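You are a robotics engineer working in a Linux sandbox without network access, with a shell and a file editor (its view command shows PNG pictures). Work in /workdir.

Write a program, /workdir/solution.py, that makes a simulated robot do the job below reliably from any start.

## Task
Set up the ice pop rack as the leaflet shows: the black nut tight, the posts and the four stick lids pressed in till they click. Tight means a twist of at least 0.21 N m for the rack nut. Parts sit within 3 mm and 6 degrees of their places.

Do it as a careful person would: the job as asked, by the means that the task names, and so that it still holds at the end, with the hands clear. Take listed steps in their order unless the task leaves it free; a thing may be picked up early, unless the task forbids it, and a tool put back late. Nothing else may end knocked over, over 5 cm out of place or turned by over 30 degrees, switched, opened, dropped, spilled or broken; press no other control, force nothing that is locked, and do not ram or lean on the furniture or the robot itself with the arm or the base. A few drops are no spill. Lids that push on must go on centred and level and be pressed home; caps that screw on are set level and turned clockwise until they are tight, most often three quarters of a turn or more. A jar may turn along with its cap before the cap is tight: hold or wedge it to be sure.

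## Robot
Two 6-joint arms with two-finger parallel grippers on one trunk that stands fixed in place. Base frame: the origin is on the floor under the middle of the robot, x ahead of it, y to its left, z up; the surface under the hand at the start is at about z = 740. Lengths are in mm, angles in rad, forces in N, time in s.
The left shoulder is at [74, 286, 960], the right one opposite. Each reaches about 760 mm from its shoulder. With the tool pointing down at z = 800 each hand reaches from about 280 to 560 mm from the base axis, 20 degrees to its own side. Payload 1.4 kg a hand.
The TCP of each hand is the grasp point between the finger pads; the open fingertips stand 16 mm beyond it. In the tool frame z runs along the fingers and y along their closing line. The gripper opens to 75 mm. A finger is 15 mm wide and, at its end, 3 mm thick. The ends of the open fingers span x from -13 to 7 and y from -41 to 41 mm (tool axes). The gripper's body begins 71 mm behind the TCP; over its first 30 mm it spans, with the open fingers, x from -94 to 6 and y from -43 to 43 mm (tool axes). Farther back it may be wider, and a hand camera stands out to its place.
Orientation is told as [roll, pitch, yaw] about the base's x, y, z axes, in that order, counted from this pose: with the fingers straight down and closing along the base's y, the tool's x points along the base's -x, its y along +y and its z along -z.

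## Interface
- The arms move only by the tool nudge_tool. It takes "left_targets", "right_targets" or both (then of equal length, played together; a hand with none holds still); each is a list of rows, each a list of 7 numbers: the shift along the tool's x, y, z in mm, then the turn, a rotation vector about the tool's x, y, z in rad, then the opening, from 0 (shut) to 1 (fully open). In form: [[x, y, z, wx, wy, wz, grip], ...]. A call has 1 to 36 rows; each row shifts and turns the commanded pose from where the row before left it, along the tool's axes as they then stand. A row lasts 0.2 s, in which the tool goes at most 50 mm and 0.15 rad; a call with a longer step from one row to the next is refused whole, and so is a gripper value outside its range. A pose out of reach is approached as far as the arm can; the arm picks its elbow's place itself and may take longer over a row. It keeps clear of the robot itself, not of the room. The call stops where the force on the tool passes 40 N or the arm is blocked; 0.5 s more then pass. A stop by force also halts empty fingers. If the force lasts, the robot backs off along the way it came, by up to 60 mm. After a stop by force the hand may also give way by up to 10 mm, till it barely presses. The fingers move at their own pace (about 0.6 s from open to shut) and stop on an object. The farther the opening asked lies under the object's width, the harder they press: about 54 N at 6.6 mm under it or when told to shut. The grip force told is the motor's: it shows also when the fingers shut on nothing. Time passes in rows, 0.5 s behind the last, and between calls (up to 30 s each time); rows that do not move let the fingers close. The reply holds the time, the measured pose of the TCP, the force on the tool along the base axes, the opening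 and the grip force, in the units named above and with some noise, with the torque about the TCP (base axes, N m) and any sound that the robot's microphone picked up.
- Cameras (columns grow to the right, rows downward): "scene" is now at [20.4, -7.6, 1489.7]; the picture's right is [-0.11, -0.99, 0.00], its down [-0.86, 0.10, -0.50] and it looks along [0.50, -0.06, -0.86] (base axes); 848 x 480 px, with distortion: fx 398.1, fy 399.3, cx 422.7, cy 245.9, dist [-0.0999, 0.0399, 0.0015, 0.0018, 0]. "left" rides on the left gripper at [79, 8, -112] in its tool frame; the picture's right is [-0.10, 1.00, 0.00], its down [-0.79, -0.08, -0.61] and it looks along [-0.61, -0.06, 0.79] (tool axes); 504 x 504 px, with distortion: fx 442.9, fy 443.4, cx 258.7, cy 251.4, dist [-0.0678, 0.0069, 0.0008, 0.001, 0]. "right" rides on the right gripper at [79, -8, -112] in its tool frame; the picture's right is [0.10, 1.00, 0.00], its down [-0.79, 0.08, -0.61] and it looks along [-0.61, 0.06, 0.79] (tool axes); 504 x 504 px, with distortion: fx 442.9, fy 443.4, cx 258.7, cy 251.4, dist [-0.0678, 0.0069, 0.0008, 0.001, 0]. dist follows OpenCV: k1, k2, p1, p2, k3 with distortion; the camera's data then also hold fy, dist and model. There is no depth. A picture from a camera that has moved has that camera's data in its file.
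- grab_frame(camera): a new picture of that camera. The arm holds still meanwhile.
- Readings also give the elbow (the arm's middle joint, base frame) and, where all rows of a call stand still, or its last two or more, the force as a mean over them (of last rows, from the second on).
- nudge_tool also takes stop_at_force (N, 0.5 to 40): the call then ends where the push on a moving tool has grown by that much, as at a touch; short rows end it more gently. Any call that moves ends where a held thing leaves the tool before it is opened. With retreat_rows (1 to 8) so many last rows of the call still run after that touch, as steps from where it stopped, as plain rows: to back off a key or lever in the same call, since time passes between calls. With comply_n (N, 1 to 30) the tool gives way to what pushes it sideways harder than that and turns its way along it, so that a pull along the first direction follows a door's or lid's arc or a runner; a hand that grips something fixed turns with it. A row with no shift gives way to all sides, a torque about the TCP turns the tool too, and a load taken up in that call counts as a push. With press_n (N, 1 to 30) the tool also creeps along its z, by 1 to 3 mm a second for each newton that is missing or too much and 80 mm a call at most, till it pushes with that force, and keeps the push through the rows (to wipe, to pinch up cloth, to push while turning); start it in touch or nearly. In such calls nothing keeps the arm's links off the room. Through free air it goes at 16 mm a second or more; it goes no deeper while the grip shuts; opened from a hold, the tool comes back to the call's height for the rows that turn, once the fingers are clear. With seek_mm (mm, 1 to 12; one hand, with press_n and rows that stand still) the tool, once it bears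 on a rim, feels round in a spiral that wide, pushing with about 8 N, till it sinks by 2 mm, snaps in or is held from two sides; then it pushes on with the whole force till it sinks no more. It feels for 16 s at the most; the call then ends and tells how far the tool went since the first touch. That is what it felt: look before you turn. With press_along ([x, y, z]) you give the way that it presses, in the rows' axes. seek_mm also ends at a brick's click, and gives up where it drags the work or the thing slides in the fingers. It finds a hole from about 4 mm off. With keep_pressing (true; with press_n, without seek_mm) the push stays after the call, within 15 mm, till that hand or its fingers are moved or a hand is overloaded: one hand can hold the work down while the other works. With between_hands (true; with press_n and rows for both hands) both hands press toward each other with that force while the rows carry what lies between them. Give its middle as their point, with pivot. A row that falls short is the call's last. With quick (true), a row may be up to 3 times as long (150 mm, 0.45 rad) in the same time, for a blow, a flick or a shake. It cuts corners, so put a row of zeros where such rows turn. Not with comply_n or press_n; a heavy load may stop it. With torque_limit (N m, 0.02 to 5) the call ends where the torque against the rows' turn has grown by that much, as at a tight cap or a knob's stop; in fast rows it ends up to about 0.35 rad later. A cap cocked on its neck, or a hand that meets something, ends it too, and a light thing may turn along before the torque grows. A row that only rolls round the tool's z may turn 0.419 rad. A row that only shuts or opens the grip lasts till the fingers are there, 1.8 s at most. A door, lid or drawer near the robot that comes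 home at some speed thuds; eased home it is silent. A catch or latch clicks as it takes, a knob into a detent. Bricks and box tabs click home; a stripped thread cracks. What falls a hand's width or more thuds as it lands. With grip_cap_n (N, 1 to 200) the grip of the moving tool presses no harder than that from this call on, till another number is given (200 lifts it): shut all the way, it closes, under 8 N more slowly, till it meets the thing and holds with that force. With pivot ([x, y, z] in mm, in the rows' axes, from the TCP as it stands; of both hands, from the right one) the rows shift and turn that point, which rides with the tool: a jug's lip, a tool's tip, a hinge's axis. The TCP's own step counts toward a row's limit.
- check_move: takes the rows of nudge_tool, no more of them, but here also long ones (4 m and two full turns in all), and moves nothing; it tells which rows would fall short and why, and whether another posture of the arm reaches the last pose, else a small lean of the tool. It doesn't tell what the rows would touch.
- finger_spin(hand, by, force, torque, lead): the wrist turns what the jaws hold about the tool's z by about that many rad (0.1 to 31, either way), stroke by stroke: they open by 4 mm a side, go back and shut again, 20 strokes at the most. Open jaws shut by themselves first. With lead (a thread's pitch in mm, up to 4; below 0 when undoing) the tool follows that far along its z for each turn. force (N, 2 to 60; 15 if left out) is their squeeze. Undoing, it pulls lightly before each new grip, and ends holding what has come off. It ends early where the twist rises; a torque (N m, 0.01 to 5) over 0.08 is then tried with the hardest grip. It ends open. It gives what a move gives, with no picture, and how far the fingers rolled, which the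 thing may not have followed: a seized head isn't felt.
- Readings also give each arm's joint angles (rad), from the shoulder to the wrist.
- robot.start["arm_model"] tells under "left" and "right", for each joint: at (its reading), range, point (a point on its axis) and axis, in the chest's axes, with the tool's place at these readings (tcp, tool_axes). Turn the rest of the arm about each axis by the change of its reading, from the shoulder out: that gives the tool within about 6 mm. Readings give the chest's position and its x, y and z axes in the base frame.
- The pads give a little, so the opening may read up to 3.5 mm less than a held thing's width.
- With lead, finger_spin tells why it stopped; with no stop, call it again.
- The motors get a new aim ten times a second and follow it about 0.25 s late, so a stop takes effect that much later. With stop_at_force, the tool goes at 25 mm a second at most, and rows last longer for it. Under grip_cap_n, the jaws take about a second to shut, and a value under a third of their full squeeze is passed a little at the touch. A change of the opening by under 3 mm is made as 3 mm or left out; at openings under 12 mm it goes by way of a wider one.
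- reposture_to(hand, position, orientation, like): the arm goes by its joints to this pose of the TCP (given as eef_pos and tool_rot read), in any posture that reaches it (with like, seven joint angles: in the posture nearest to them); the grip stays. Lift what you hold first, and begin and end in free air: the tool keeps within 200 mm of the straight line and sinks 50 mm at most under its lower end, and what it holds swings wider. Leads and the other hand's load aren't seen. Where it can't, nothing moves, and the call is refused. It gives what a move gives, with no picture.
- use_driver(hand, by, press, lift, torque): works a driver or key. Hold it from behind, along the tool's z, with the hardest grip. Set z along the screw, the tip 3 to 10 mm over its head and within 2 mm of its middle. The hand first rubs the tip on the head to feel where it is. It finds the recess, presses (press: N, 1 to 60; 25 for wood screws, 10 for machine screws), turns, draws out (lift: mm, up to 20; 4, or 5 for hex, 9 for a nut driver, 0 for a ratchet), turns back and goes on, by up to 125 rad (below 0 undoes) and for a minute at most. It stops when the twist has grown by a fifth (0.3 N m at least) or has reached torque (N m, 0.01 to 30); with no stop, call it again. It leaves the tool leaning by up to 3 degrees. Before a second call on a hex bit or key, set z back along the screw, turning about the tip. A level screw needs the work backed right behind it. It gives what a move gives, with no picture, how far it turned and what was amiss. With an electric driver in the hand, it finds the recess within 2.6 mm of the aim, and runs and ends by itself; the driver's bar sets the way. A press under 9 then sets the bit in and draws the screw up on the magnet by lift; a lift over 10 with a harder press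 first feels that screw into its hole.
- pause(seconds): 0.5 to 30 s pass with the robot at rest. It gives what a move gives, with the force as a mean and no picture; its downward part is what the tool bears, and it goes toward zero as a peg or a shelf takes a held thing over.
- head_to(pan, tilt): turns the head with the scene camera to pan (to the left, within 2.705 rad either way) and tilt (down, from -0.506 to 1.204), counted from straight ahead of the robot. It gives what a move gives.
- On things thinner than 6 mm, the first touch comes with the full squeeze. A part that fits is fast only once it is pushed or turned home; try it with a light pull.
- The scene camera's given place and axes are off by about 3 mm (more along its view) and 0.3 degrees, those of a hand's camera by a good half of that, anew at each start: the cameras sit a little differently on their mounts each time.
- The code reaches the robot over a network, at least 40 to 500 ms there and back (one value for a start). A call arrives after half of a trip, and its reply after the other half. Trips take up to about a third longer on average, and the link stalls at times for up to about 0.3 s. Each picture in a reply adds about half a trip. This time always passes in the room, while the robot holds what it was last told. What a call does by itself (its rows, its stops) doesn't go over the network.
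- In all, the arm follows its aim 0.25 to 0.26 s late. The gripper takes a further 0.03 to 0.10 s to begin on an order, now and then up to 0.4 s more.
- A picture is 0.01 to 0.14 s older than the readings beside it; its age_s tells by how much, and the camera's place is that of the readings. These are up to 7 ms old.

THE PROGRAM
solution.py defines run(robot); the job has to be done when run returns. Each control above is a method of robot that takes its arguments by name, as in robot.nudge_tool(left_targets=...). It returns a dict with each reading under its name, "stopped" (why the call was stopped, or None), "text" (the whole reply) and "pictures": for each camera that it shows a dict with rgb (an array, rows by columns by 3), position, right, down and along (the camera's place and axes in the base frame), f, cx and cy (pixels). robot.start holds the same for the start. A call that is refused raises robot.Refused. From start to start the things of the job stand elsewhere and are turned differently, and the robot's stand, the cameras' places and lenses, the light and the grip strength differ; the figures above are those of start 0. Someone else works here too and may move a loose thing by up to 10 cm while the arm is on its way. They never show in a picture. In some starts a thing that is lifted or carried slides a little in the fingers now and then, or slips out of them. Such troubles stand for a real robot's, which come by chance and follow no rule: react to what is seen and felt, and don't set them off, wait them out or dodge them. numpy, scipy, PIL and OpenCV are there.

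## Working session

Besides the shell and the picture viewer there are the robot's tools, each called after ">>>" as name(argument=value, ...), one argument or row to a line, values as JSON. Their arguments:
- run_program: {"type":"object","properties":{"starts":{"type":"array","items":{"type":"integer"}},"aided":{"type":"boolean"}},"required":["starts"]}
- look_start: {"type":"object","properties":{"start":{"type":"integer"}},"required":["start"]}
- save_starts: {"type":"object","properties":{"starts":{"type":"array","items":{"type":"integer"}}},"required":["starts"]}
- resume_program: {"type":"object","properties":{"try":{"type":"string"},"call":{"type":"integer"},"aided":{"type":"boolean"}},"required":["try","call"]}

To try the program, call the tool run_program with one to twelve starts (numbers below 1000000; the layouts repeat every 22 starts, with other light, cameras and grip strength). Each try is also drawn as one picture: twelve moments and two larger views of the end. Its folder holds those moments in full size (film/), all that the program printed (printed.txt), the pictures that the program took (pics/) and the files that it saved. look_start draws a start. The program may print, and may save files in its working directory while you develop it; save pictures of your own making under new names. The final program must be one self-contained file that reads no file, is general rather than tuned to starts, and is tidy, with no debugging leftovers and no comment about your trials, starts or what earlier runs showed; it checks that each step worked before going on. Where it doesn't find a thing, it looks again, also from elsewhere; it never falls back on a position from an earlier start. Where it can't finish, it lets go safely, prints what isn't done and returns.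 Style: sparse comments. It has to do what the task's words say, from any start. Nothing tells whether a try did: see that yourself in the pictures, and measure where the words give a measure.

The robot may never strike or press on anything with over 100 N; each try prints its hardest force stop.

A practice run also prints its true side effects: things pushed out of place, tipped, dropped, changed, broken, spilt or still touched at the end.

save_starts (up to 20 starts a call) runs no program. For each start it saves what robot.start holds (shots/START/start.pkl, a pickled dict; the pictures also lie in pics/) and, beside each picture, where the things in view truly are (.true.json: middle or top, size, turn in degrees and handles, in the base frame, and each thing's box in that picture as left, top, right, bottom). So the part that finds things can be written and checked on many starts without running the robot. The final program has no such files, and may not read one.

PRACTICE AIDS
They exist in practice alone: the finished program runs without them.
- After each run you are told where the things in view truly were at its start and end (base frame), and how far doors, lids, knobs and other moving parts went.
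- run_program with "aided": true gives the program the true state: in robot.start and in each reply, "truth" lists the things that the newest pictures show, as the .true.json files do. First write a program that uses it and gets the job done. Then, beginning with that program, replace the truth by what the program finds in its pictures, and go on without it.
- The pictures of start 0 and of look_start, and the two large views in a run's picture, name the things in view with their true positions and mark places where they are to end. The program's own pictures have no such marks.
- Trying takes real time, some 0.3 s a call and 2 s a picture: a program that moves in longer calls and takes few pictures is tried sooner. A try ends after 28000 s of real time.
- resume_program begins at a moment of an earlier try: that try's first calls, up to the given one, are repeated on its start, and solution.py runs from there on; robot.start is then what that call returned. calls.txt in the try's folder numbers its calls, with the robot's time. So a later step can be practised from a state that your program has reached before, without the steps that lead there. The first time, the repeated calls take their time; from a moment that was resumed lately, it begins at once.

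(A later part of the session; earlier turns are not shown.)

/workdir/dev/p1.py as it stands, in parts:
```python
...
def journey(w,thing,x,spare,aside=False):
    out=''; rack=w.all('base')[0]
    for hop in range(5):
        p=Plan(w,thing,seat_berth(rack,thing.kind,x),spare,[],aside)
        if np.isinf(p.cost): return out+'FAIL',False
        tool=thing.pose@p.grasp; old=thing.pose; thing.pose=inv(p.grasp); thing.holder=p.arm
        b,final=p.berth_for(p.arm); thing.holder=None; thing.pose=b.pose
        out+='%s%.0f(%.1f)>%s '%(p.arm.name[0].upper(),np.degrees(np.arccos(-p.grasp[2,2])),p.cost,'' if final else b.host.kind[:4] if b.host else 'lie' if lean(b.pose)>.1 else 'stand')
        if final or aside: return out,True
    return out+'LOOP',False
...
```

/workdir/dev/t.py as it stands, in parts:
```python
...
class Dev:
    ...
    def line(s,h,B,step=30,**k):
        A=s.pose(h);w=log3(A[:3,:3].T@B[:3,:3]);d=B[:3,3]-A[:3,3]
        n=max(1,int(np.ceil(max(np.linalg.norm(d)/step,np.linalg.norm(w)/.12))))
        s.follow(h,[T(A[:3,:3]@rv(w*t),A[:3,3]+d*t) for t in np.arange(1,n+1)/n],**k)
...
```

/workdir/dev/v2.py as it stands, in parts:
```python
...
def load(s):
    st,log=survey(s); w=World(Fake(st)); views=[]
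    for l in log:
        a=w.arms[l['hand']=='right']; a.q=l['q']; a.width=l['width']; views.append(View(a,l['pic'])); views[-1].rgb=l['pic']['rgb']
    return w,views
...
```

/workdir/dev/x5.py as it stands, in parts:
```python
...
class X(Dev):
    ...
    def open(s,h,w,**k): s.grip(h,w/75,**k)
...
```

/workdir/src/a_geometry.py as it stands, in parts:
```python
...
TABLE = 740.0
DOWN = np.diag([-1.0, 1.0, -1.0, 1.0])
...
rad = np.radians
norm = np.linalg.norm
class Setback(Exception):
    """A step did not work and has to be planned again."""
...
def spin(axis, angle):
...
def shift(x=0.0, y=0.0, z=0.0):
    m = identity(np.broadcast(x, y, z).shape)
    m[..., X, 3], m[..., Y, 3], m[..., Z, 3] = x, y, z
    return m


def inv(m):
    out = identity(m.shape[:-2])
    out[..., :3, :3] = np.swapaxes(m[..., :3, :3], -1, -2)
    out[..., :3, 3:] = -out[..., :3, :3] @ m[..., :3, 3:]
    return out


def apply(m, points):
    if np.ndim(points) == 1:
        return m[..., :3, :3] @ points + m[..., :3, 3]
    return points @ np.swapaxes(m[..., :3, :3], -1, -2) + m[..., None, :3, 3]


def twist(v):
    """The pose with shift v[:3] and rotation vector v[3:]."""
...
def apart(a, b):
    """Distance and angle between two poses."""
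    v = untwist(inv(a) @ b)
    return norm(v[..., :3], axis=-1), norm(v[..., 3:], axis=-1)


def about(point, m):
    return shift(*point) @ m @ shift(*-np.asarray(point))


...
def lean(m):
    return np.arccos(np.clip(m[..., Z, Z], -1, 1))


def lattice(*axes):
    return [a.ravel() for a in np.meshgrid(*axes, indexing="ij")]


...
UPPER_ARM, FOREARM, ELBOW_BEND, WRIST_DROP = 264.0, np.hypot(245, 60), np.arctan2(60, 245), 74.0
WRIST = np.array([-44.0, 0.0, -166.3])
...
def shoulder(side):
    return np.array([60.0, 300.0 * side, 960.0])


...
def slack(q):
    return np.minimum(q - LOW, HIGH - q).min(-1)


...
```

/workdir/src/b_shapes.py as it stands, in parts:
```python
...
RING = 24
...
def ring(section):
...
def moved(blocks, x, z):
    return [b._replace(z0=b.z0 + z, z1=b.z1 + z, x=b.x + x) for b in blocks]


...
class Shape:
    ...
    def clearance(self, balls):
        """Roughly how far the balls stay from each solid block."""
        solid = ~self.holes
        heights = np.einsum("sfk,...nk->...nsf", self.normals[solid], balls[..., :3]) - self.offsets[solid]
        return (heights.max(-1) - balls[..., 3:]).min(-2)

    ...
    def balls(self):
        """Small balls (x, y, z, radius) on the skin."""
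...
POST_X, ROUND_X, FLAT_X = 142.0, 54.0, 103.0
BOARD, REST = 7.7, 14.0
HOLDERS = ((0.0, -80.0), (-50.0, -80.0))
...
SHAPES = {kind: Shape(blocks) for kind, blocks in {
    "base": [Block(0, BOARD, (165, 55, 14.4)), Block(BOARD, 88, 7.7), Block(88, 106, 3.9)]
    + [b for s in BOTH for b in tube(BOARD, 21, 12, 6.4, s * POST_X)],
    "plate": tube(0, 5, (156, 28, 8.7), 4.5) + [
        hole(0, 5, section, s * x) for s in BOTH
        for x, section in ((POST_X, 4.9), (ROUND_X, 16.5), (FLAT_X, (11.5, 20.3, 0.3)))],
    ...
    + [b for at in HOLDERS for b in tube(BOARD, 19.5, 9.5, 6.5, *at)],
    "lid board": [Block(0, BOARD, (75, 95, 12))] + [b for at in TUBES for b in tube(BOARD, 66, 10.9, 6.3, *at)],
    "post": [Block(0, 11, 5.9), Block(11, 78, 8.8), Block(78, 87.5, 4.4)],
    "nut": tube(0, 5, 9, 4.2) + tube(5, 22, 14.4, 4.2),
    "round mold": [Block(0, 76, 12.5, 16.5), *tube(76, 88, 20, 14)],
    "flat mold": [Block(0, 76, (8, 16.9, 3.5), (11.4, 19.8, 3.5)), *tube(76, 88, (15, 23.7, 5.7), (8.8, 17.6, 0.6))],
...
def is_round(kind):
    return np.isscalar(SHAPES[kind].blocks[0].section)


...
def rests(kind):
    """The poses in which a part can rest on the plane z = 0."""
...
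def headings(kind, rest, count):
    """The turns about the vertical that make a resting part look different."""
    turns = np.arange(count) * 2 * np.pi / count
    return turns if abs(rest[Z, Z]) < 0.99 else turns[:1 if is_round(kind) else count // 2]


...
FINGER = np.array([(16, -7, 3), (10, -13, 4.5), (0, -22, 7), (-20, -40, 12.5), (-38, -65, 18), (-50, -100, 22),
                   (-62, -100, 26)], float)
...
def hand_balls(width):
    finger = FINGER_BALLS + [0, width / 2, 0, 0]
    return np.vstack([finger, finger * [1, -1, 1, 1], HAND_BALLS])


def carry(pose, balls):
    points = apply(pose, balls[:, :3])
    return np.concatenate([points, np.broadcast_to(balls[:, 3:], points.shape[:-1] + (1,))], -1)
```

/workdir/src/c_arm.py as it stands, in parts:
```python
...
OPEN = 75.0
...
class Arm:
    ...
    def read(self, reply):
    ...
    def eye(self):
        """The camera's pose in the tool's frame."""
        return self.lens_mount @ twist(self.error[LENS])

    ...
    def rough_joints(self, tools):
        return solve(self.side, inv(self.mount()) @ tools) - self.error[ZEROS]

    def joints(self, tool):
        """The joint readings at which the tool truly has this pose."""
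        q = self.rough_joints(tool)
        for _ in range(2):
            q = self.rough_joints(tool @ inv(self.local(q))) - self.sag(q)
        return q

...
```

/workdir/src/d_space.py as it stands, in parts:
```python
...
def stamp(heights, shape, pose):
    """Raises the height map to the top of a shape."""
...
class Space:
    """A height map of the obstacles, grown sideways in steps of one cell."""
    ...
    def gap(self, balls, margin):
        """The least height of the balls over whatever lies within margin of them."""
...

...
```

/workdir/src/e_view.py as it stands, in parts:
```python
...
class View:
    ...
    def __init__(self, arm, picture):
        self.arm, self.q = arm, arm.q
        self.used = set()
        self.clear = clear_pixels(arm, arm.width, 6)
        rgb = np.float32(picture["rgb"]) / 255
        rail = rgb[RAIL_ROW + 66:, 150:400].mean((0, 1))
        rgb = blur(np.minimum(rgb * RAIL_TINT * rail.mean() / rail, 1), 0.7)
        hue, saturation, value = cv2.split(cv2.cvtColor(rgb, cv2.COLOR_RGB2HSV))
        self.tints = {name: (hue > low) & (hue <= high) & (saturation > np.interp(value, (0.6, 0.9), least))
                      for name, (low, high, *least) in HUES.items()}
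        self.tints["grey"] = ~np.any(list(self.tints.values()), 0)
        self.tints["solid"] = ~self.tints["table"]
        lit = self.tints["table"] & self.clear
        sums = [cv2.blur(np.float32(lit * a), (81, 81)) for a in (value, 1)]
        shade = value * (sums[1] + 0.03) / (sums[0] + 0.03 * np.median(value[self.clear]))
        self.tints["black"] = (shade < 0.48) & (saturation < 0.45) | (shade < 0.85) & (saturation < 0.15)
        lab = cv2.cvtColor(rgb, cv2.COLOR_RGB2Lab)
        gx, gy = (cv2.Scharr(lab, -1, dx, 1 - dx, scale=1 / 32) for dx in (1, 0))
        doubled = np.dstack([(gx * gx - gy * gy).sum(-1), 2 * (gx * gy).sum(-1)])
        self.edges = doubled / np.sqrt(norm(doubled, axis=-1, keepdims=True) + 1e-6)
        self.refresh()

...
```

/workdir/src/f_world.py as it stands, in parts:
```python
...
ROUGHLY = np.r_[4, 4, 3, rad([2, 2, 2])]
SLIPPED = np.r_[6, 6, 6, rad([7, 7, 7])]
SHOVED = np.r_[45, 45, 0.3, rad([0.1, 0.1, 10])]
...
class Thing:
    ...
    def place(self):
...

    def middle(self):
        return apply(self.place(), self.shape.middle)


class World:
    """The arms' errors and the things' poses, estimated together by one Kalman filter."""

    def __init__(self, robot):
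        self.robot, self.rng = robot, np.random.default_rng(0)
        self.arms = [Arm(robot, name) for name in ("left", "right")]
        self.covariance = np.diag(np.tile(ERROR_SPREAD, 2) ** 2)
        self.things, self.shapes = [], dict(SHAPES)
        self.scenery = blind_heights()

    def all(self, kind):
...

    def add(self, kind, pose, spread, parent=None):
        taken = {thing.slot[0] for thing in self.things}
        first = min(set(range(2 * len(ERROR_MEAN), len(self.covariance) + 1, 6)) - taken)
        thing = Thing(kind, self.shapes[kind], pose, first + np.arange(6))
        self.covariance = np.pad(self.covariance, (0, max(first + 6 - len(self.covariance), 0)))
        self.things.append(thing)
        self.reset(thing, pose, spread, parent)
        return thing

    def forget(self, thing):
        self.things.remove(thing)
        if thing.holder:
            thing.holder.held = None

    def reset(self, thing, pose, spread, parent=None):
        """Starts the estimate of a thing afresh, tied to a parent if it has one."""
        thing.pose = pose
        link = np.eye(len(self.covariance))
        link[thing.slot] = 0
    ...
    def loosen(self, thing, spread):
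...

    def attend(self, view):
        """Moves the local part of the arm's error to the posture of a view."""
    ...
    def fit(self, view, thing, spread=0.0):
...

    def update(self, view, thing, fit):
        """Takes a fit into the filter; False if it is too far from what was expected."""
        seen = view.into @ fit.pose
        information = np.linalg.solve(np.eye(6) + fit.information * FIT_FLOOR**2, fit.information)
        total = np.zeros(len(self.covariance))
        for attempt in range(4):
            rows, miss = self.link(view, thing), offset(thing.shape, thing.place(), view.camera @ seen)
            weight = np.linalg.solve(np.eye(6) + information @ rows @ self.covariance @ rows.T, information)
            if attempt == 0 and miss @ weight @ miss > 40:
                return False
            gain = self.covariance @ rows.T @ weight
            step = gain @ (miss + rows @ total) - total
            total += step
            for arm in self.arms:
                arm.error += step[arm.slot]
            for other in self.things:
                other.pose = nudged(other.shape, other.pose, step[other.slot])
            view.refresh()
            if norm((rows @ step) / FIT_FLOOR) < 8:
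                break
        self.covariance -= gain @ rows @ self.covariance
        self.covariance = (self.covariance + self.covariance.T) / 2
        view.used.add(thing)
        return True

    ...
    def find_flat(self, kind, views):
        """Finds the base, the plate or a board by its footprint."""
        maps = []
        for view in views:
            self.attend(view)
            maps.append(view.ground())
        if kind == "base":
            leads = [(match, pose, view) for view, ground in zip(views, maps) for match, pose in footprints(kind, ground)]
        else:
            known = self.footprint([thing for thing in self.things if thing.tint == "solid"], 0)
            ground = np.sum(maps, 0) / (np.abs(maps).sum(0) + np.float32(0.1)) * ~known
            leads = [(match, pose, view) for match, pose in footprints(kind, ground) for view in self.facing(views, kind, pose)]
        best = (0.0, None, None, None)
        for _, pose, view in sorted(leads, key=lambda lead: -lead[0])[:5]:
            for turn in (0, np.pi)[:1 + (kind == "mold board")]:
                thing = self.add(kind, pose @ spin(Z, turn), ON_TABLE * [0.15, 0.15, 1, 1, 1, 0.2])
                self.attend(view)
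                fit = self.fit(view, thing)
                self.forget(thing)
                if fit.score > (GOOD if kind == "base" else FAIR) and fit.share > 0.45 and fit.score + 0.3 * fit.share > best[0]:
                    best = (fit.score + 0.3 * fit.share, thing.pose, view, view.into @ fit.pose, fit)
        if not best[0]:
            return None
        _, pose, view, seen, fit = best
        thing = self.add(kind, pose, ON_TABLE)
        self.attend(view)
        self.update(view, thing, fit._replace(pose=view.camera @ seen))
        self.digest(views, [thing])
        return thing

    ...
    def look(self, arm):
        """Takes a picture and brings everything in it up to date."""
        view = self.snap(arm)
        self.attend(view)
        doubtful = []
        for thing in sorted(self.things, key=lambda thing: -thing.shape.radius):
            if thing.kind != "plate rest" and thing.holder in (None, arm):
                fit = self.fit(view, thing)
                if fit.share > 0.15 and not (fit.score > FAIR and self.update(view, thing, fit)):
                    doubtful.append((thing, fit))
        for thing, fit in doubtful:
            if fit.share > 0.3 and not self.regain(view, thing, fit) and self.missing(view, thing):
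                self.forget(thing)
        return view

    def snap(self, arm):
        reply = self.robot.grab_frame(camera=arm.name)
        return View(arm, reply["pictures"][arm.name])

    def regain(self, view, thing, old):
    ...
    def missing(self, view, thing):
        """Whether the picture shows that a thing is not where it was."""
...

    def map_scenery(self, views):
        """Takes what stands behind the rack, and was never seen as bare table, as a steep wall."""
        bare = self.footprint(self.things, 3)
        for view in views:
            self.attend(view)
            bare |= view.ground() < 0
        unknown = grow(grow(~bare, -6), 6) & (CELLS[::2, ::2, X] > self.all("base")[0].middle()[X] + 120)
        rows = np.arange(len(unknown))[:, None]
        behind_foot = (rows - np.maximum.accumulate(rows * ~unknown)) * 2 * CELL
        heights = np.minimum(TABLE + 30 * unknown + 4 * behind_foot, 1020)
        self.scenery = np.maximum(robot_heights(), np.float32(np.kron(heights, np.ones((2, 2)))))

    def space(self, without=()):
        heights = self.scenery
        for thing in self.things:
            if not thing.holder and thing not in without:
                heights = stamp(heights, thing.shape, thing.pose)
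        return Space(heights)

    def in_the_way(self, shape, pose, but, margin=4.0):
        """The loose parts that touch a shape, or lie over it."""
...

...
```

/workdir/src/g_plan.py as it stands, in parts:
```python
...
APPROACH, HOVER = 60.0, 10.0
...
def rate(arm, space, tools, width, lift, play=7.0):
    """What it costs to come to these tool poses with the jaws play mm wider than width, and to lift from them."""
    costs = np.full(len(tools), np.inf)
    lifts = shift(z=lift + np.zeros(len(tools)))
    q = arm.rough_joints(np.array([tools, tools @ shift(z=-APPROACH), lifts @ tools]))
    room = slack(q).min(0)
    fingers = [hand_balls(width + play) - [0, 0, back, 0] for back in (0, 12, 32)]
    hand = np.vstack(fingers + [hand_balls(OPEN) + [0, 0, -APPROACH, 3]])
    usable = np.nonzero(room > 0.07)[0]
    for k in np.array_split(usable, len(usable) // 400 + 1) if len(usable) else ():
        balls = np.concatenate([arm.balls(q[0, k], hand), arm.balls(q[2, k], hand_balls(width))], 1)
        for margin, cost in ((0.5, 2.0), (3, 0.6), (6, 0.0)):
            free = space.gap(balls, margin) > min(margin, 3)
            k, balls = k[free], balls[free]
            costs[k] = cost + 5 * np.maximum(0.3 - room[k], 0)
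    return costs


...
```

```bash
cd /workdir; python - <<'E'
s=open('src/g_plan.py').read()
s=s.replace("""    fingers = [hand_balls(width + play) - [0, 0, back, 0] for back in (0, 12, 32)]
    hand = np.vstack(fingers + [hand_balls(OPEN) + [0, 0, -APPROACH, 3]])
""","""    hands = (np.vstack([hand_balls(width + play) - [0, 0, back, 0] for back in (0, 12, 32)]),
             hand_balls(OPEN) + [0, 0, 0, 3], hand_balls(width))
""")
s=s.replace("balls = np.concatenate([arm.balls(q[0, k], hand), arm.balls(q[2, k], hand_balls(width))], 1)","balls = np.concatenate([arm.balls(joints[k], hand) for joints, hand in zip(q, hands)], 1)")
open('src/g_plan.py','w').write(s)
s=open('dev/p1.py').read()
s=s.replace("out+='%s%.0f(%.1f)>%s '%(p.arm.name[0].upper(),","out+='%s%s%.0f(%.1f)>%s '%(p.arm.name[0].upper(),'~'*int(p.skew[0,0]*p.skew[1,1]<.99)+('%.0f:'%p.width if thing.kind=='plate' else ''),")
open('dev/p1.py','w').write(s)
E
cd dev; time python p1.py 2 4 6 & cd /workdir/dev; python p1.py 8 9 11 17; wait
```

```text
2 28s post L40(0.2)> | post L0(0.0)> | plate R23:25(0.0)> | nut L20(0.1)> | rmold R20(0.1)> | rmold R20(0.1)> | fmold L40(0.6)> | fmold L20(0.1)> | rlid R30(0.2)> | rlid R70(1.9)> | flid R70(5.9)>base R30(0.1)> | flid R140(11.9)>lie R80(4.9)>lid  R10(0.0)> 
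8 29s post L40(0.2)> | post L0(0.0)> | clear round lid R70(6.2)>lie | plate R23:33(0.2)> | nut L20(1.1)> | rmold R20(0.1)> | rmold L20(0.1)> | fmold L50(2.4)> | fmold L20(0.1)> | rlid R80(1.0)> | rlid R90(2.3)> | flid R110(10.6)>lie R80(4.5)>lid  R20(0.1)> | flid R80(8.3)>lie L80(1.9)> 
9 26s post R20(0.1)> | post L0(0.0)> | plate R23:25(0.0)> | nut R0(0.0)> | rmold R10(0.0)> | rmold R40(0.2)> | fmold L50(2.4)> | fmold L20(0.1)> | rlid R60(0.6)> | rlid R80(7.3)>lid  R10(0.0)> | flid R80(12.2)>lie R80(5.1)>lid  R10(0.0)> | flid FAIL
4 30s clear flat lid R50(2.4)>lid  | post L30(0.1)> | post L0(0.0)> | clear flat lid FAIL| plate L23:25(0.0)> | nut L20(0.1)> | rmold L30(0.1)> | rmold L20(0.1)> | fmold L30(0.2)> | fmold R30(0.1)> | rlid L80(2.2)> | rlid R60(8.9)>lie L80(1.0)> | flid R60(1.0)> | flid R~110(16.6)>lie R80(1.7)> 
11 29s post L30(0.1)> | post L0(0.0)> | plate L23:25(0.0)> | nut L20(0.1)> | rmold L20(0.1)> | rmold L10(0.0)> | fmold L30(0.1)> | fmold L10(0.0)> | rlid R70(7.4)>lid  R10(0.0)> | rlid R120(11.5)>lie R60(0.6)> | flid R80(5.5)>lid  R20(0.1)> | flid R60(2.6)> 
6 32s clear flat mold R~40(10.8)>stand | post L30(0.1)> | post L0(0.0)> | clear round lid R150(6.4)>lie | plate L23:25(0.0)> | nut L10(0.0)> | rmold R20(0.1)> | rmold L10(0.0)> | fmold R20(0.1)> | fmold L10(0.0)> | rlid R80(1.0)> | rlid R130(9.5)>lie L60(0.5)> | flid R80(5.3)>lid  R40(0.2)> | flid R60(8.7)>lie R80(2.6)> 
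17 28s post L10(0.0)> | post L0(0.0)> | clear round lid R70(4.9)>lid  | plate L23:25(0.0)> | nut L0(0.0)> | rmold L10(0.0)> | rmold L0(0.0)> | fmold L20(0.1)> | fmold L40(0.2)> | rlid R20(0.1)> | rlid R40(0.3)> | flid R110(12.3)>lie R80(5.3)>lid  R30(0.1)> | flid L~100(19.1)>lie L80(4.5)>lid  R10(0.0)> 
real	1m32.561s
user	1m20.322s
sys	0m0.817s
```

```bash
cd /workdir; cat dev/mot0.py | head -40; grep -h -m3 -A3 "grab_frame" runs/009_start*/calls.txt | head -12; ls runs/009_start*; python - <<'E'
import pickle,glob
L=pickle.load(open(glob.glob('/workdir/runs/009_start*/log.pkl')[0],'rb'))
print(type(L),len(L))
x=L[1] if isinstance(L,tuple) else L
for e in x[:3]: print(e.keys() if isinstance(e,dict) else type(e))
E
```

```text
import pickle
def T(R=np.eye(3),p=(0,0,0)):
    M=np.eye(4);M[:3,:3]=R;M[:3,3]=p;return M
def inv(M): return T(M[:3,:3].T,-M[:3,:3].T@M[:3,3])
def ap(M,P): return np.asarray(P)@M[:3,:3].T+M[:3,3]
def log3(R): return Rot.from_matrix(R).as_rotvec()
def FK(h,q): return T(*fk(h,q)[::-1])
def IK(h,M): return ik(h,M[:3,3],M[:3,:3])
GP=np.array([[x,y,z] for y in(-43,43) for x,z in((7,16),(-13,16),(-94,-71),(6,-71),(100,-95),(100,-135),(-94,-160),(-80,-260),(0,-260))])
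class Dev:
    def __init__(s,robot): s.rb=robot;s.r=robot.start;s.g={'left':1.,'right':1.};s.log=[]
    def pose(s,h): return T(from_rpy(s.r[h+'_tool_rot']),s.r[h+'_eef_pos'])
    def q(s,h): return np.delete(s.r[h+'_joint angles'],2)
    def nudge(s,h,rows,**k):
        s.r=s.rb.nudge_tool(**{h+'_targets':[[float(v) for v in r] for r in rows]},**k)
        if s.r['stopped']: print('STOP',s.r['stopped'])
        return s.r
    def follow(s,h,Ms,**k):
        rows=[];A=s.pose(h)
        for B in Ms:
            X=inv(A)@B;rows.append([*X[:3,3],*log3(X[:3,:3]),s.g[h]]);A=B
        for i in range(0,len(rows),36): s.nudge(h,rows[i:i+36],**k)
    def line(s,h,B,step=30,**k):
        A=s.pose(h);w=log3(A[:3,:3].T@B[:3,:3]);d=B[:3,3]-A[:3,3]
        n=max(1,int(np.ceil(max(np.linalg.norm(d)/step,np.linalg.norm(w)/.12))))
        s.follow(h,[T(A[:3,:3]@rv(w*t),A[:3,3]+d*t) for t in np.arange(1,n+1)/n],**k)
    def jpath(s,h,qa,qb):
        n=max(2,int(np.abs(qb-qa).max()/.1))
        while True:
            Ms=[FK(h,qa+(qb-qa)*t) for t in np.arange(n+1)/n]
            if all(np.linalg.norm((X:=inv(a)@b)[:3,3])<42 and np.linalg.norm(log3(X[:3,:3]))<.135 for a,b in zip(Ms,Ms[1:])): return Ms[1:]
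            n+=2
    def joint(s,h,q): s.follow(h,s.jpath(h,s.q(h),q))
    def grip(s,h,g,**k): s.g[h]=g;s.nudge(h,[[0,0,0,0,0,0,g]],**k)
    def shot(s,h,tag='',**k):
        r=s.rb.grab_frame(camera=h)
        s.log.append(dict(tag=tag,hand=h,r={a:b for a,b in s.r.items() if a not in('pictures','truth')},q=s.r[h+'_joint angles'],pic=r['pictures'][h],truth=r.get('truth'),**k))
        return r
    def save(s): pickle.dump(s.log,open('log.pkl','wb'))
    def say(s,h,tag=''):
28 33.7 s grab_frame
29 34.8 s nudge_tool
30 35.7 s nudge_tool
31 36.7 s nudge_tool
--
44 47.0 s grab_frame
45 48.3 s nudge_tool
46 50.5 s nudge_tool
47 54.1 s nudge_tool
--
58 73.4 s grab_frame
59 74.5 s nudge_tool
runs/009_start0:
calls.txt
film
film.png
log.pkl
mv.pkl
pics
printed.txt
solution.py

runs/009_start1:
calls.txt
film
film.png
log.pkl
mv.pkl
pics
printed.txt
solution.py
<class 'list'> 8
dict_keys(['tag', 'hand', 'r', 'q', 'pic', 'truth'])
dict_keys(['tag', 'hand', 'r', 'q', 'pic', 'truth'])
dict_keys(['tag', 'hand', 'r', 'q', 'pic', 'truth'])
```

```bash
cd /workdir; python - <<'E'
import pickle,glob
L=pickle.load(open('/workdir/runs/009_start0/log.pkl','rb'))
print(L[0]['r']['text']); print(L[0]['pic'].keys())
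M=pickle.load(open('/workdir/runs/009_start0/mv.pkl','rb'))
print(type(M),len(M)); print(str(M[20])[:1500])
E
grep -n -i "stop\|spin" runs/009_start0/printed.txt | cut -c1-330 | head -20; sed -n 40,72p dev/mot0.py | cut -c1-200 | grep -n -i "sett\|def "
```

```text
time: 33.6
left_eef_pos: [416.1, 30.3, 842.7]
left_tool_rot: [0.054, -0.52, -0.663]
left_ft_force: [1.2, -0.6, -0.1]
left_torque: [0.02, 0.02, -0.02]
left_grip_width: 16.6
left_grasp_force: 54.5
left_joint angles: [0.668, 0.489, 0.0, 1.819, 0.314, 1.627, 0.005]
left_elbow: [173.1, 210.9, 1192.9]
right_eef_pos: [175.1, -446.0, 979.5]
right_tool_rot: [0.0, -0.045, -0.902]
right_ft_force: [-0.1, 0.4, -0.8]
right_torque: [-0.04, 0.02, 0.02]
right_grip_width: 75.0
right_grasp_force: 0.0
right_joint angles: [-0.902, -0.202, 0.0, 2.002, 1.297, 1.571, -0.002]
right_elbow: [39.1, -274.0, 1219.0]
left joints allow a turn about the tool's z of: [2.094, -2.094]
chest position: [-0.1, -0.1, 960.1]
chest axes: [[1.0, 0.0, 0.0], [0.0, 1.0, 0.0], [0.0, 0.0, 1.0]]
head pan, tilt: [-0.113, 1.045]
dict_keys(['position', 'right', 'down', 'along', 'f', 'cx', 'cy', 'fy', 'dist', 'model', 'age_s', 'rgb'])
<class 'list'> 131
{'h': 'left', 'C': array([[-6.81948390e-01,  5.91471053e-01,  4.30242242e-01,
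         4.19115101e+02],
       [ 5.30455587e-01,  8.04958177e-01, -2.65817988e-01,
         2.78885458e+01],
       [-5.03550656e-01,  4.69502520e-02, -8.62689058e-01,
         8.44943940e+02],
       [ 0.00000000e+00,  0.00000000e+00,  0.00000000e+00,
         1.00000000e+00]]), 'M': array([[-6.82538880e-01,  5.87734069e-01,  4.34406886e-01,
         4.17100000e+02],
       [ 5.28628967e-01,  8.07451086e-01, -2.61866681e-01,
         2.98000000e+01],
       [-5.04670282e-01,  5.09058723e-02, -8.61810013e-01,
         8.47300000e+02],
       [ 0.00000000e+00,  0.00000000e+00,  0.00000000e+00,
         1.00000000e+00]]), 'rows': array([[ 1.02652050e+01, -1.96230356e+00,  1.78587606e+01,
         9.54620285e-04,  9.63284497e-06,  5.41645291e-04,
         0.00000000e+00],
       [ 1.02639732e+01, -1.95081405e+00,  1.78607273e+01,
         9.54620285e-04,  9.63284497e-06,  5.41645291e-04,
         0.00000000e+00],
       [ 1.02627476e+01, -1.93932201e+00,  1.78626829e+01,
         9.54620285e-04,  9.63284497e-06,  5.41645291e-04,
         0.00000000e+00],
       [ 1.02615282e+01, -1.92782744e+00,  1.78646276e+01,
         9.54620285e-04,  9.63284497e-06,  5.41645291e-04,
         0.00000000e+00],
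       [ 1.02603150e+01, -1.91633036e+00,  1.78665613e+01,
         9.54620285e-04,  9.63284497e-06,  5.41645291e-04,
         0.00000000e+00]]), 'k': {}, 'r': {'stopped': None, 'text': "time: 32.0\nleft_eef_
62:STOP stopped in row 1 (right hand): the force on the tool passed its limit at 48 N (the readings are from after the stop); the commanded pose is now the measured one
68:SPIN ['time: 147.3', 'stops so far: 1, the hardest at 48 N', 'fingers rolled: 3.002', 'strokes: 3']
72:SPIN ['time: 188.7', 'stops so far: 1, the hardest at 48 N', 'fingers rolled: 9.006', 'strokes: 4']
76:SPIN ['time: 231.9', 'stops so far: 1, the hardest at 48 N', 'fingers rolled: 9.006', 'strokes: 4']
80:SPIN ['time: 273.9', 'stops so far: 1, the hardest at 48 N', 'fingers rolled: 9.006', 'strokes: 5']
84:SPIN ['time: 343.5', 'stops so far: 1, the hardest at 48 N', 'fingers rolled: 8.465', 'strokes: 6', 'stopped: the twist at the wrist rose to the torque asked for']
1:    def say(s,h,tag=''):
5:def chain(h,q):
14:def grav(h,q):
18:def delta(x): return T(rv(x[3:6]),x[:3])
19:def true_tool(p,h,q):
22:def to_read(p,h,M):
26:def lookat(h,target,dirn,dist,a=(-.4,0,.92)):
29:    def f(q):
```

```bash
cd /workdir; cat > src/g_plan.py <<'E'
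# ---------------------------------------------------------------- planning

APPROACH, HOVER = 60.0, 10.0
PAD = np.array([0.0, 0.0, 10.0])

# Where the jaws may close on a part: turn of the closing line, width, height on the part's axis,
# how far the fingertips reach past that, and a cost.
ALONG, ACROSS = 0.0, np.pi / 2
GRIPS = {
    "post": [(ALONG, 17.6, height, 8, 0) for height in (48, 60, 70)] + [(ALONG, 17.6, height, 4, 1) for height in (25, 60)],
    "nut": [(ALONG, 29, 15, 8, 0), (ALONG, 29, 16, 4, 1)],
    "round mold": [(ALONG, 40, 83, 8, 0), (ALONG, 30.3, 50, 6, 1), (ALONG, 27, 20, 6, 1.5)],
    "flat mold": [(ALONG, 47.4, 83, 8, 0), (ACROSS, 30, 83, 8, 0), (ALONG, 37.6, 50, 5, 1), (ACROSS, 20.5, 50, 8, 1),
                  (ALONG, 35.3, 20, 4, 1.5), (ACROSS, 17.8, 20, 8, 1.5)],
    "round lid": [(ALONG, 14, height, 5, 0) for height in (24, 32, 41)]
    + [(ALONG, 6.2, -22, 8, 1), (ALONG, 6.2, -36, 4, 2)],
    "flat lid": [(turn, width, height, 5, 0) for turn, width in ((ALONG, 17.8), (ACROSS, 6)) for height in (24, 32, 41)]
    + [(ALONG, 10, -22, 8, 1), (ALONG, 10, -36, 4, 2), (ACROSS, 3, -24, 8, 2)],
}
# Crooked ways of coming at a part, which the closing jaws then turn into line.
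SKEWS = about(PAD, twist(np.transpose(lattice([0], [0], [0], [0, -0.42, 0.42], [0], [0, -0.42, 0.42]))))

# Places on the base: x and z when seated, how far above that the part is let go, the heights above
# that at which it has to find an opening, and how much higher than planned it may come to rest.
Seat = namedtuple("Seat", "xs z drop gates stall")
SEATS = {
    "post": Seat((-POST_X, POST_X), 10, 2.5, (8.5,), 4),
    "plate": Seat((0.0,), 88, 0, (18, 9.5), 3.5),
    "nut": Seat((0.0,), 93, 7, (6,), 3),
    "round mold": Seat((-ROUND_X, ROUND_X), 17, 8, (68,), 20),
    "flat mold": Seat((-FLAT_X, FLAT_X), 17, 8, (68,), 20),
    "round lid": Seat((-ROUND_X, ROUND_X), 97.9, 2, (55, 4), 5),
    "flat lid": Seat((-FLAT_X, FLAT_X), 97.9, 2, (55, 4), 5),
}
CLICKING = ("post", "round lid", "flat lid")

Grasps = namedtuple("Grasps", "poses widths costs")


class Berth(namedtuple("Berth", "host local gates stall cost")):
    """A pose in which a part may be let go: on a host thing, or on the table."""

    @property
    def pose(self):
        return self.host.pose @ self.local if self.host else self.local

    @property
    def hover(self):
        return self.gates[0] + HOVER

    def holds(self, thing):
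        """Whether the part is in this berth, if only loosely."""
        x, y, z = apply(inv(self.pose), thing.middle()) - thing.shape.middle
        return np.hypot(x, y) < 9 and z < self.gates[0] - 2 and lean(inv(self.pose) @ thing.place()) < rad(20)


def seat_berth(rack, kind, x, cost=0.0):
    seat = SEATS[kind]
    return Berth(rack, shift(x, 0, seat.z + seat.drop), seat.gates, seat.stall, cost)


def rack_shape(seated):
    return Shape(SHAPES["base"].blocks + [b for kind, x in seated for b in moved(SHAPES[kind].blocks, x, SEATS[kind].z)])


FINISHED = rack_shape([(kind, x) for kind, seat in SEATS.items() for x in seat.xs])


def symmetries(kind):
    count = 24 if is_round(kind) else 2
    return spin(Z, np.arange(count) * 2 * np.pi / count)


def pinch(turn, height, pitch, past):
    """The tool's pose in a part's frame when the fingertips reach so far past a point on the part's axis."""
    return spin(Z, turn) @ shift(z=height) @ spin(Y, pitch) @ DOWN @ shift(z=past - FINGER[0, 0])


def plate_grasps():
    """Through its holes, at its end, or across its width."""
    lengthwise, crosswise = (-ACROSS, ACROSS), (0, np.pi)
    for x, width, turns, past, cost in ((80, 23, lengthwise, 5, 0), (135.3, 41.5, lengthwise, 5, 1.5),
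                                        (40, 56, crosswise, 5, 2), (120, 56, crosswise, 5, 3), (80, 23, lengthwise, 0, 4)):
        for turn in turns:
            for pitch in 0.145 * np.arange(-6, 7):
                costs = np.r_[cost + abs(abs(pitch) - 0.4), np.full(len(SKEWS) - 1, np.inf)]
                yield shift(x=x) @ pinch(turn, 2.5, pitch, past or 1.5 - 8 * abs(np.sin(pitch))), width, costs


def part_grasps(kind):
    shape = SHAPES[kind]
    for turn, width, height, past, cost in GRIPS[kind]:
        others = np.array([not b.z0 < height < b.z1 for b in shape.blocks if not b.hole])
        jaws = [carry(shift(z=-np.arange(0.0, 50, 12)), hand_balls(width + play)).reshape(-1, 4) for play in (14, 26)]
        for pitch in rad(np.arange(-150, 151, 10)):
            pose = pinch(turn, height, pitch, past)
            closed = shape.clearance(carry(pose, hand_balls(width)))[others]
            if closed.min() > 0.8 and shape.clearance(carry(pose, jaws[0])).min() > 2:
                crooked = np.where(shape.clearance(carry(pose @ SKEWS[1:], jaws[1])).min(-1) > 2, 14, np.inf)
                yield pose, width, cost + 0.5 * min(pitch**2, 3) + np.r_[0, crooked]


@cache
def grasps(kind):
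    """The ways to hold a part, each in all its symmetric forms and with a cost for each skew."""
    poses, widths, costs = map(np.array, zip(*(plate_grasps() if kind == "plate" else part_grasps(kind))))
    return Grasps(symmetries(kind) @ poses[:, None], widths, costs)


def leverage(kind, grasp):
    """The cost of pressing a part home with the soft wrist standing off its axis."""
    return (kind in CLICKING) * (norm(apply(grasp, WRIST - [0, 0, WRIST_DROP])[..., :2], axis=-1) / 70) ** 2


def rate(arm, space, tools, width, lift, play=7.0):
    """What it costs to come to these tool poses with the jaws play mm wider than width, and to lift from them."""
    costs = np.full(len(tools), np.inf)
    lifts = shift(z=lift + np.zeros(len(tools)))
    q = arm.rough_joints(np.array([tools, tools @ shift(z=-APPROACH), lifts @ tools]))
    room = slack(q).min(0)
    hands = (np.vstack([hand_balls(width + play) - [0, 0, back, 0] for back in (0, 12, 32)]),
             hand_balls(OPEN) + [0, 0, 0, 3], hand_balls(width))
    usable = np.nonzero(room > 0.07)[0]
    for k in np.array_split(usable, len(usable) // 400 + 1) if len(usable) else ():
        balls = np.concatenate([arm.balls(joints[k], hand) for joints, hand in zip(q, hands)], 1)
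        for margin, cost in ((0.5, 2.0), (3, 0.6), (6, 0.0)):
            free = space.gap(balls, margin) > min(margin, 3)
            k, balls = k[free], balls[free]
            costs[k] = cost + 5 * np.maximum(0.3 - room[k], 0)
    return costs


def free_spots(world, space, radius):
    x, y = lattice(np.arange(max(world.rack.middle()[X] - 130, 250), world.rack.middle()[X] + 220, 45),
                   world.rack.middle()[Y] + np.arange(-600, 601, 45))
    points = np.c_[x, y, np.full(len(x), TABLE)]
    disc = np.vstack([np.c_[ring(r), np.full((RING, 2), (21, 20))] for r in np.arange(radius - 20, 0, -35)] + [[0, 0, 21, 20]])
    return points[space.gap(carry(shift(*points.T), disc), 5) > 0]


class Plan:
    """The cheapest way to take a part to a berth, regrasping it on the way if need be."""

    def __init__(self, world, thing, taboo, finished=False):
        self.world, self.thing, self.taboo = world, thing, taboo
        self.space, self.grasps = world.space([thing], FINISHED if finished else None), grasps(thing.kind)
        start, lift = thing.grounded()[None], np.array([self.lift()])
        self.picks = np.array([self.table(start, lift, 0.65, skew)[0] for skew in range(len(SKEWS))])
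        self.cost = np.inf

    def solve(self, goal, spare=(), aside=False):
        """With aside, the part is only to be put out of the way, where it can be fetched later."""
        self.berths = [goal]
        if np.isinf(self.picks.min()):
            return self
        tables = self.berth_tables([goal]) + leverage(self.thing.kind, self.grasps.poses[:, 0])
        if aside:
            self.space = self.world.space([self.thing], FINISHED)
        for more, enough in ((lambda: list(spare), 6), (self.stands, 12), (self.beds, 0)):
            berths = more()
            self.berths += berths
            tables = np.concatenate([tables, self.berth_tables(berths)])
            costs = np.array([berth.cost for berth in self.berths])
            self.to_go = np.r_[0, np.full(len(costs) - 1, np.inf)]
            for _ in range(4):
                holding = (tables + self.to_go[:, None, None]).min(0)
                self.to_go[1:] = ((tables + holding).min((1, 2)) + costs)[1:]
            if aside:
                on_rack = [berth.host is goal.host for berth in self.berths]
                self.to_go = np.where(on_rack, np.inf, np.minimum(self.to_go, costs + 20) / 2)
            total = self.picks + (tables + self.to_go[:, None, None]).min(0)[..., None]
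            self.cost = total.min()
            if self.cost < enough:
                break
        k, a, c, s = np.unravel_index(total.argmin(), total.shape)
        self.arm, self.grasp, self.width = self.world.arms[a], self.grasps.poses[c, s], self.grasps.widths[c]
        self.skew = k
        return self

    def tool(self):
        return self.thing.grounded() @ self.grasp @ SKEWS[self.skew]

    def lift(self):
        """How far the part has to rise to come free."""
        if "lid" in self.thing.kind and lean(self.thing.pose) < 0.5:
            return 57 + HOVER
        return 76 + HOVER if self.thing.middle()[Z] > TABLE + 56 and "mold" in self.thing.kind else 25.0

    def table(self, poses, lifts, slant, skew=0):
        """Costs by pose, arm, grasp and symmetric form; slant limits how far the closing line dips."""
        forms, own = self.grasps.poses @ SKEWS[skew], self.grasps.costs[:, skew] / 2
        dips = np.einsum("nk,cskj->ncsj", np.float32(poses[:, Z, :3]), np.float32(forms[..., :3, Y:3]))
        fair = (np.abs(dips[..., 0]) < slant) & (dips[..., 1] < 0.2) & np.isfinite(own)[:, None]
        costs = np.full((len(poses), 2, *fair.shape[1:]), np.inf, np.float32)
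        for a, arm in enumerate(self.world.arms):
            near = norm(poses[:, :3, 3] - shoulder(arm.side), axis=1) < 850
            for width in set(self.grasps.widths):
                n, c, s = np.nonzero(fair & near[:, None, None] & (self.grasps.widths == width)[:, None])
                if len(n):
                    costs[n, a, c, s] = (self.rate(arm, poses[n] @ forms[c, s], width + 12 * (skew > 0), lifts[n])
                                         + own[c] + 2 * np.abs(dips[n, c, s, 0]))
        return costs

    def rate(self, arm, tools, width, lift):
        costs = rate(arm, self.space, tools, width, lift)
        for failed_arm, failed in self.taboo:
            distance, angle = apart(failed, tools)
            costs += (failed_arm is arm) * 2.5 * np.exp(-(distance / 30) ** 2 - (angle / 0.3) ** 2)
        return costs

    def berth_tables(self, berths):
        poses = np.array([berth.pose for berth in berths]).reshape(-1, 4, 4)
        return self.table(poses, np.array([berth.hover + 8 for berth in berths]), 0.1).min(-1)

    def table_berths(self, wanted, turns, radius, cost):
        kind, spots, berths = self.thing.kind, free_spots(self.world, self.space, radius), []
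        for rest in filter(wanted, rests(kind)):
            rest = shift(*apply(rest, self.thing.shape.middle) * [-1, -1, 0]) @ rest
            berths += [Berth(None, shift(*spot) @ spin(Z, turn) @ rest, (5,), 7, cost + lean(rest) * is_round(kind))
                       for spot in spots[::len(spots) // 30 + 1] for turn in headings(kind, rest, turns)]
        return berths

    def stands(self):
        """Berths that leave the part upright."""
        kind, world = self.thing.kind, self.world
        if kind in ("nut", "round mold", "flat mold"):
            return self.table_berths(lambda rest: rest[Z, Z] > 0.99, 8, 45, 3)
        if kind == "plate":
            hosts = [(rest, shift(z=REST), 5) for rest in world.all("plate rest")]
        elif kind == "post":
            hosts = [(board, shift(*at, 9.4), 10) for board in world.all("mold board") for at in HOLDERS]
        else:
            hosts = [(board, shift(x, y, 64.8) @ spin(Z, turn), 51) for board in world.all("lid board")
                     for x, y in TUBES for turn in headings(kind, np.eye(4), 12)]
        berths = [Berth(host, local, (gate,), 4, 3.5) for host, local, gate in hosts]
        return [berth for berth in berths if not world.in_the_way(self.thing.shape, berth.pose, self.thing)]

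    def beds(self):
        """Berths that leave the part lying."""
        kind = self.thing.kind
        if kind == "plate":
            return []
        steady = min((rest for rest in rests(kind) if abs(rest[Z, Z]) < 0.9), key=lambda rest: -lean(rest) - abs(rest[Z, X]))
        return self.table_berths(lambda rest: np.allclose(rest, steady), 12, 62, 4.5)

    def berth_for(self):
        """The best berth for the part as the arm really holds it, turned to suit; and whether it is the goal."""
        thing, forms = self.thing, symmetries(self.thing.kind)
        usable = np.nonzero(np.isfinite(self.to_go))[0]
        tools = np.array([self.berths[k].pose for k in usable])[:, None] @ forms @ inv(thing.pose)
        lifts = np.repeat([self.berths[k].hover for k in usable], len(forms))
        costs = self.rate(self.arm, tools.reshape(-1, 4, 4), self.width, lifts).reshape(len(usable), -1)
        costs += np.where(np.abs(tools[..., Z, Y]) < 0.3, 0, np.inf)
        costs += np.where(usable, self.to_go[usable], leverage(thing.kind, inv(thing.pose)))[:, None]
        if np.isinf(costs.min()):
            raise Setback(f"there is no place for the {thing.kind} as it is held")
        k, s = np.unravel_index(costs.argmin(), costs.shape)
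        berth = self.berths[usable[k]]
        return berth._replace(local=berth.local @ forms[s]), usable[k] == 0
E
python - <<'E'
s=open('/workdir/src/f_world.py').read()
s=s.replace('''    def middle(self):
        return apply(self.place(), self.shape.middle)
''','''    def middle(self):
        return apply(self.place(), self.shape.middle)

    def grounded(self):
        """The pose, raised if it would sink into the table."""
        return shift(z=max(TABLE - apply(self.pose, self.shape.corners)[:, Z].min(), 0)) @ self.pose
''')
s=s.replace('''        self.things, self.shapes = [], dict(SHAPES)
''','''        self.things, self.shapes, self.lost = [], dict(SHAPES), {}
''')
s=s.replace('''    def add(self, kind''','''    @property
    def rack(self):
        return self.all("base")[0]

    def add(self, kind''')
s=s.replace('self.all("base")[0].middle()','self.rack.middle()')
s=s.replace('''    def forget(self, thing):
        self.things.remove(thing)
        if thing.holder:
            thing.holder.held = None
''','''    def forget(self, thing):
        self.things.remove(thing)
        if thing.holder:
            thing.holder.held = None

    def lose(self, thing):
        self.lost[thing.kind] = thing.middle()
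        self.forget(thing)
''')
s=s.replace('''and self.missing(view, thing):
                self.forget(thing)''','''and self.missing(view, thing):
                self.lose(thing)''')
s=s.replace('view.used.add(thing)','view.used[thing] = fit.score')
s=s.replace('''        reply = self.robot.grab_frame(camera=arm.name)
''','''        reply = self.robot.grab_frame(camera=arm.name)
        arm.read(reply)
''')
s=s.replace('''        view = self.snap(arm)
        self.attend(view)
''','''        view = self.snap(arm)
        self.attend(view)
        if arm.held:
            self.loosen(arm.held, SHIFTED * [1, 1, 1, *[50 / max(arm.held.shape.radius, 50)] * 3])
''')
s=s.replace('SLIPPED = ','SHIFTED = np.r_[1, 1, 1, rad([1.2, 1.2, 1.2])]\nSLIPPED = ')
s=s.replace('''    def space(self, without=()):
        heights = self.scenery
        for thing in self.things:
            if not thing.holder and thing not in without:
                heights = stamp(heights, thing.shape, thing.pose)
        return Space(heights)
''','''    def space(self, without=(), rack=None, least=0.0):
        """The obstacles, if need be with another shape for the rack or a least height all over the table."""
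        heights = np.maximum(self.scenery, np.float32(least))
        for thing in self.things:
            if not thing.holder and thing not in without:
                heights = stamp(heights, rack if rack and thing.kind == "base" else thing.shape, thing.pose)
        return Space(heights)
''')
open('/workdir/src/f_world.py','w').write(s)
s=open('/workdir/src/e_view.py').read()
s=s.replace('self.used = set()','self.used = {}')
open('/workdir/src/e_view.py','w').write(s)
E
```

```text
(no output)
```

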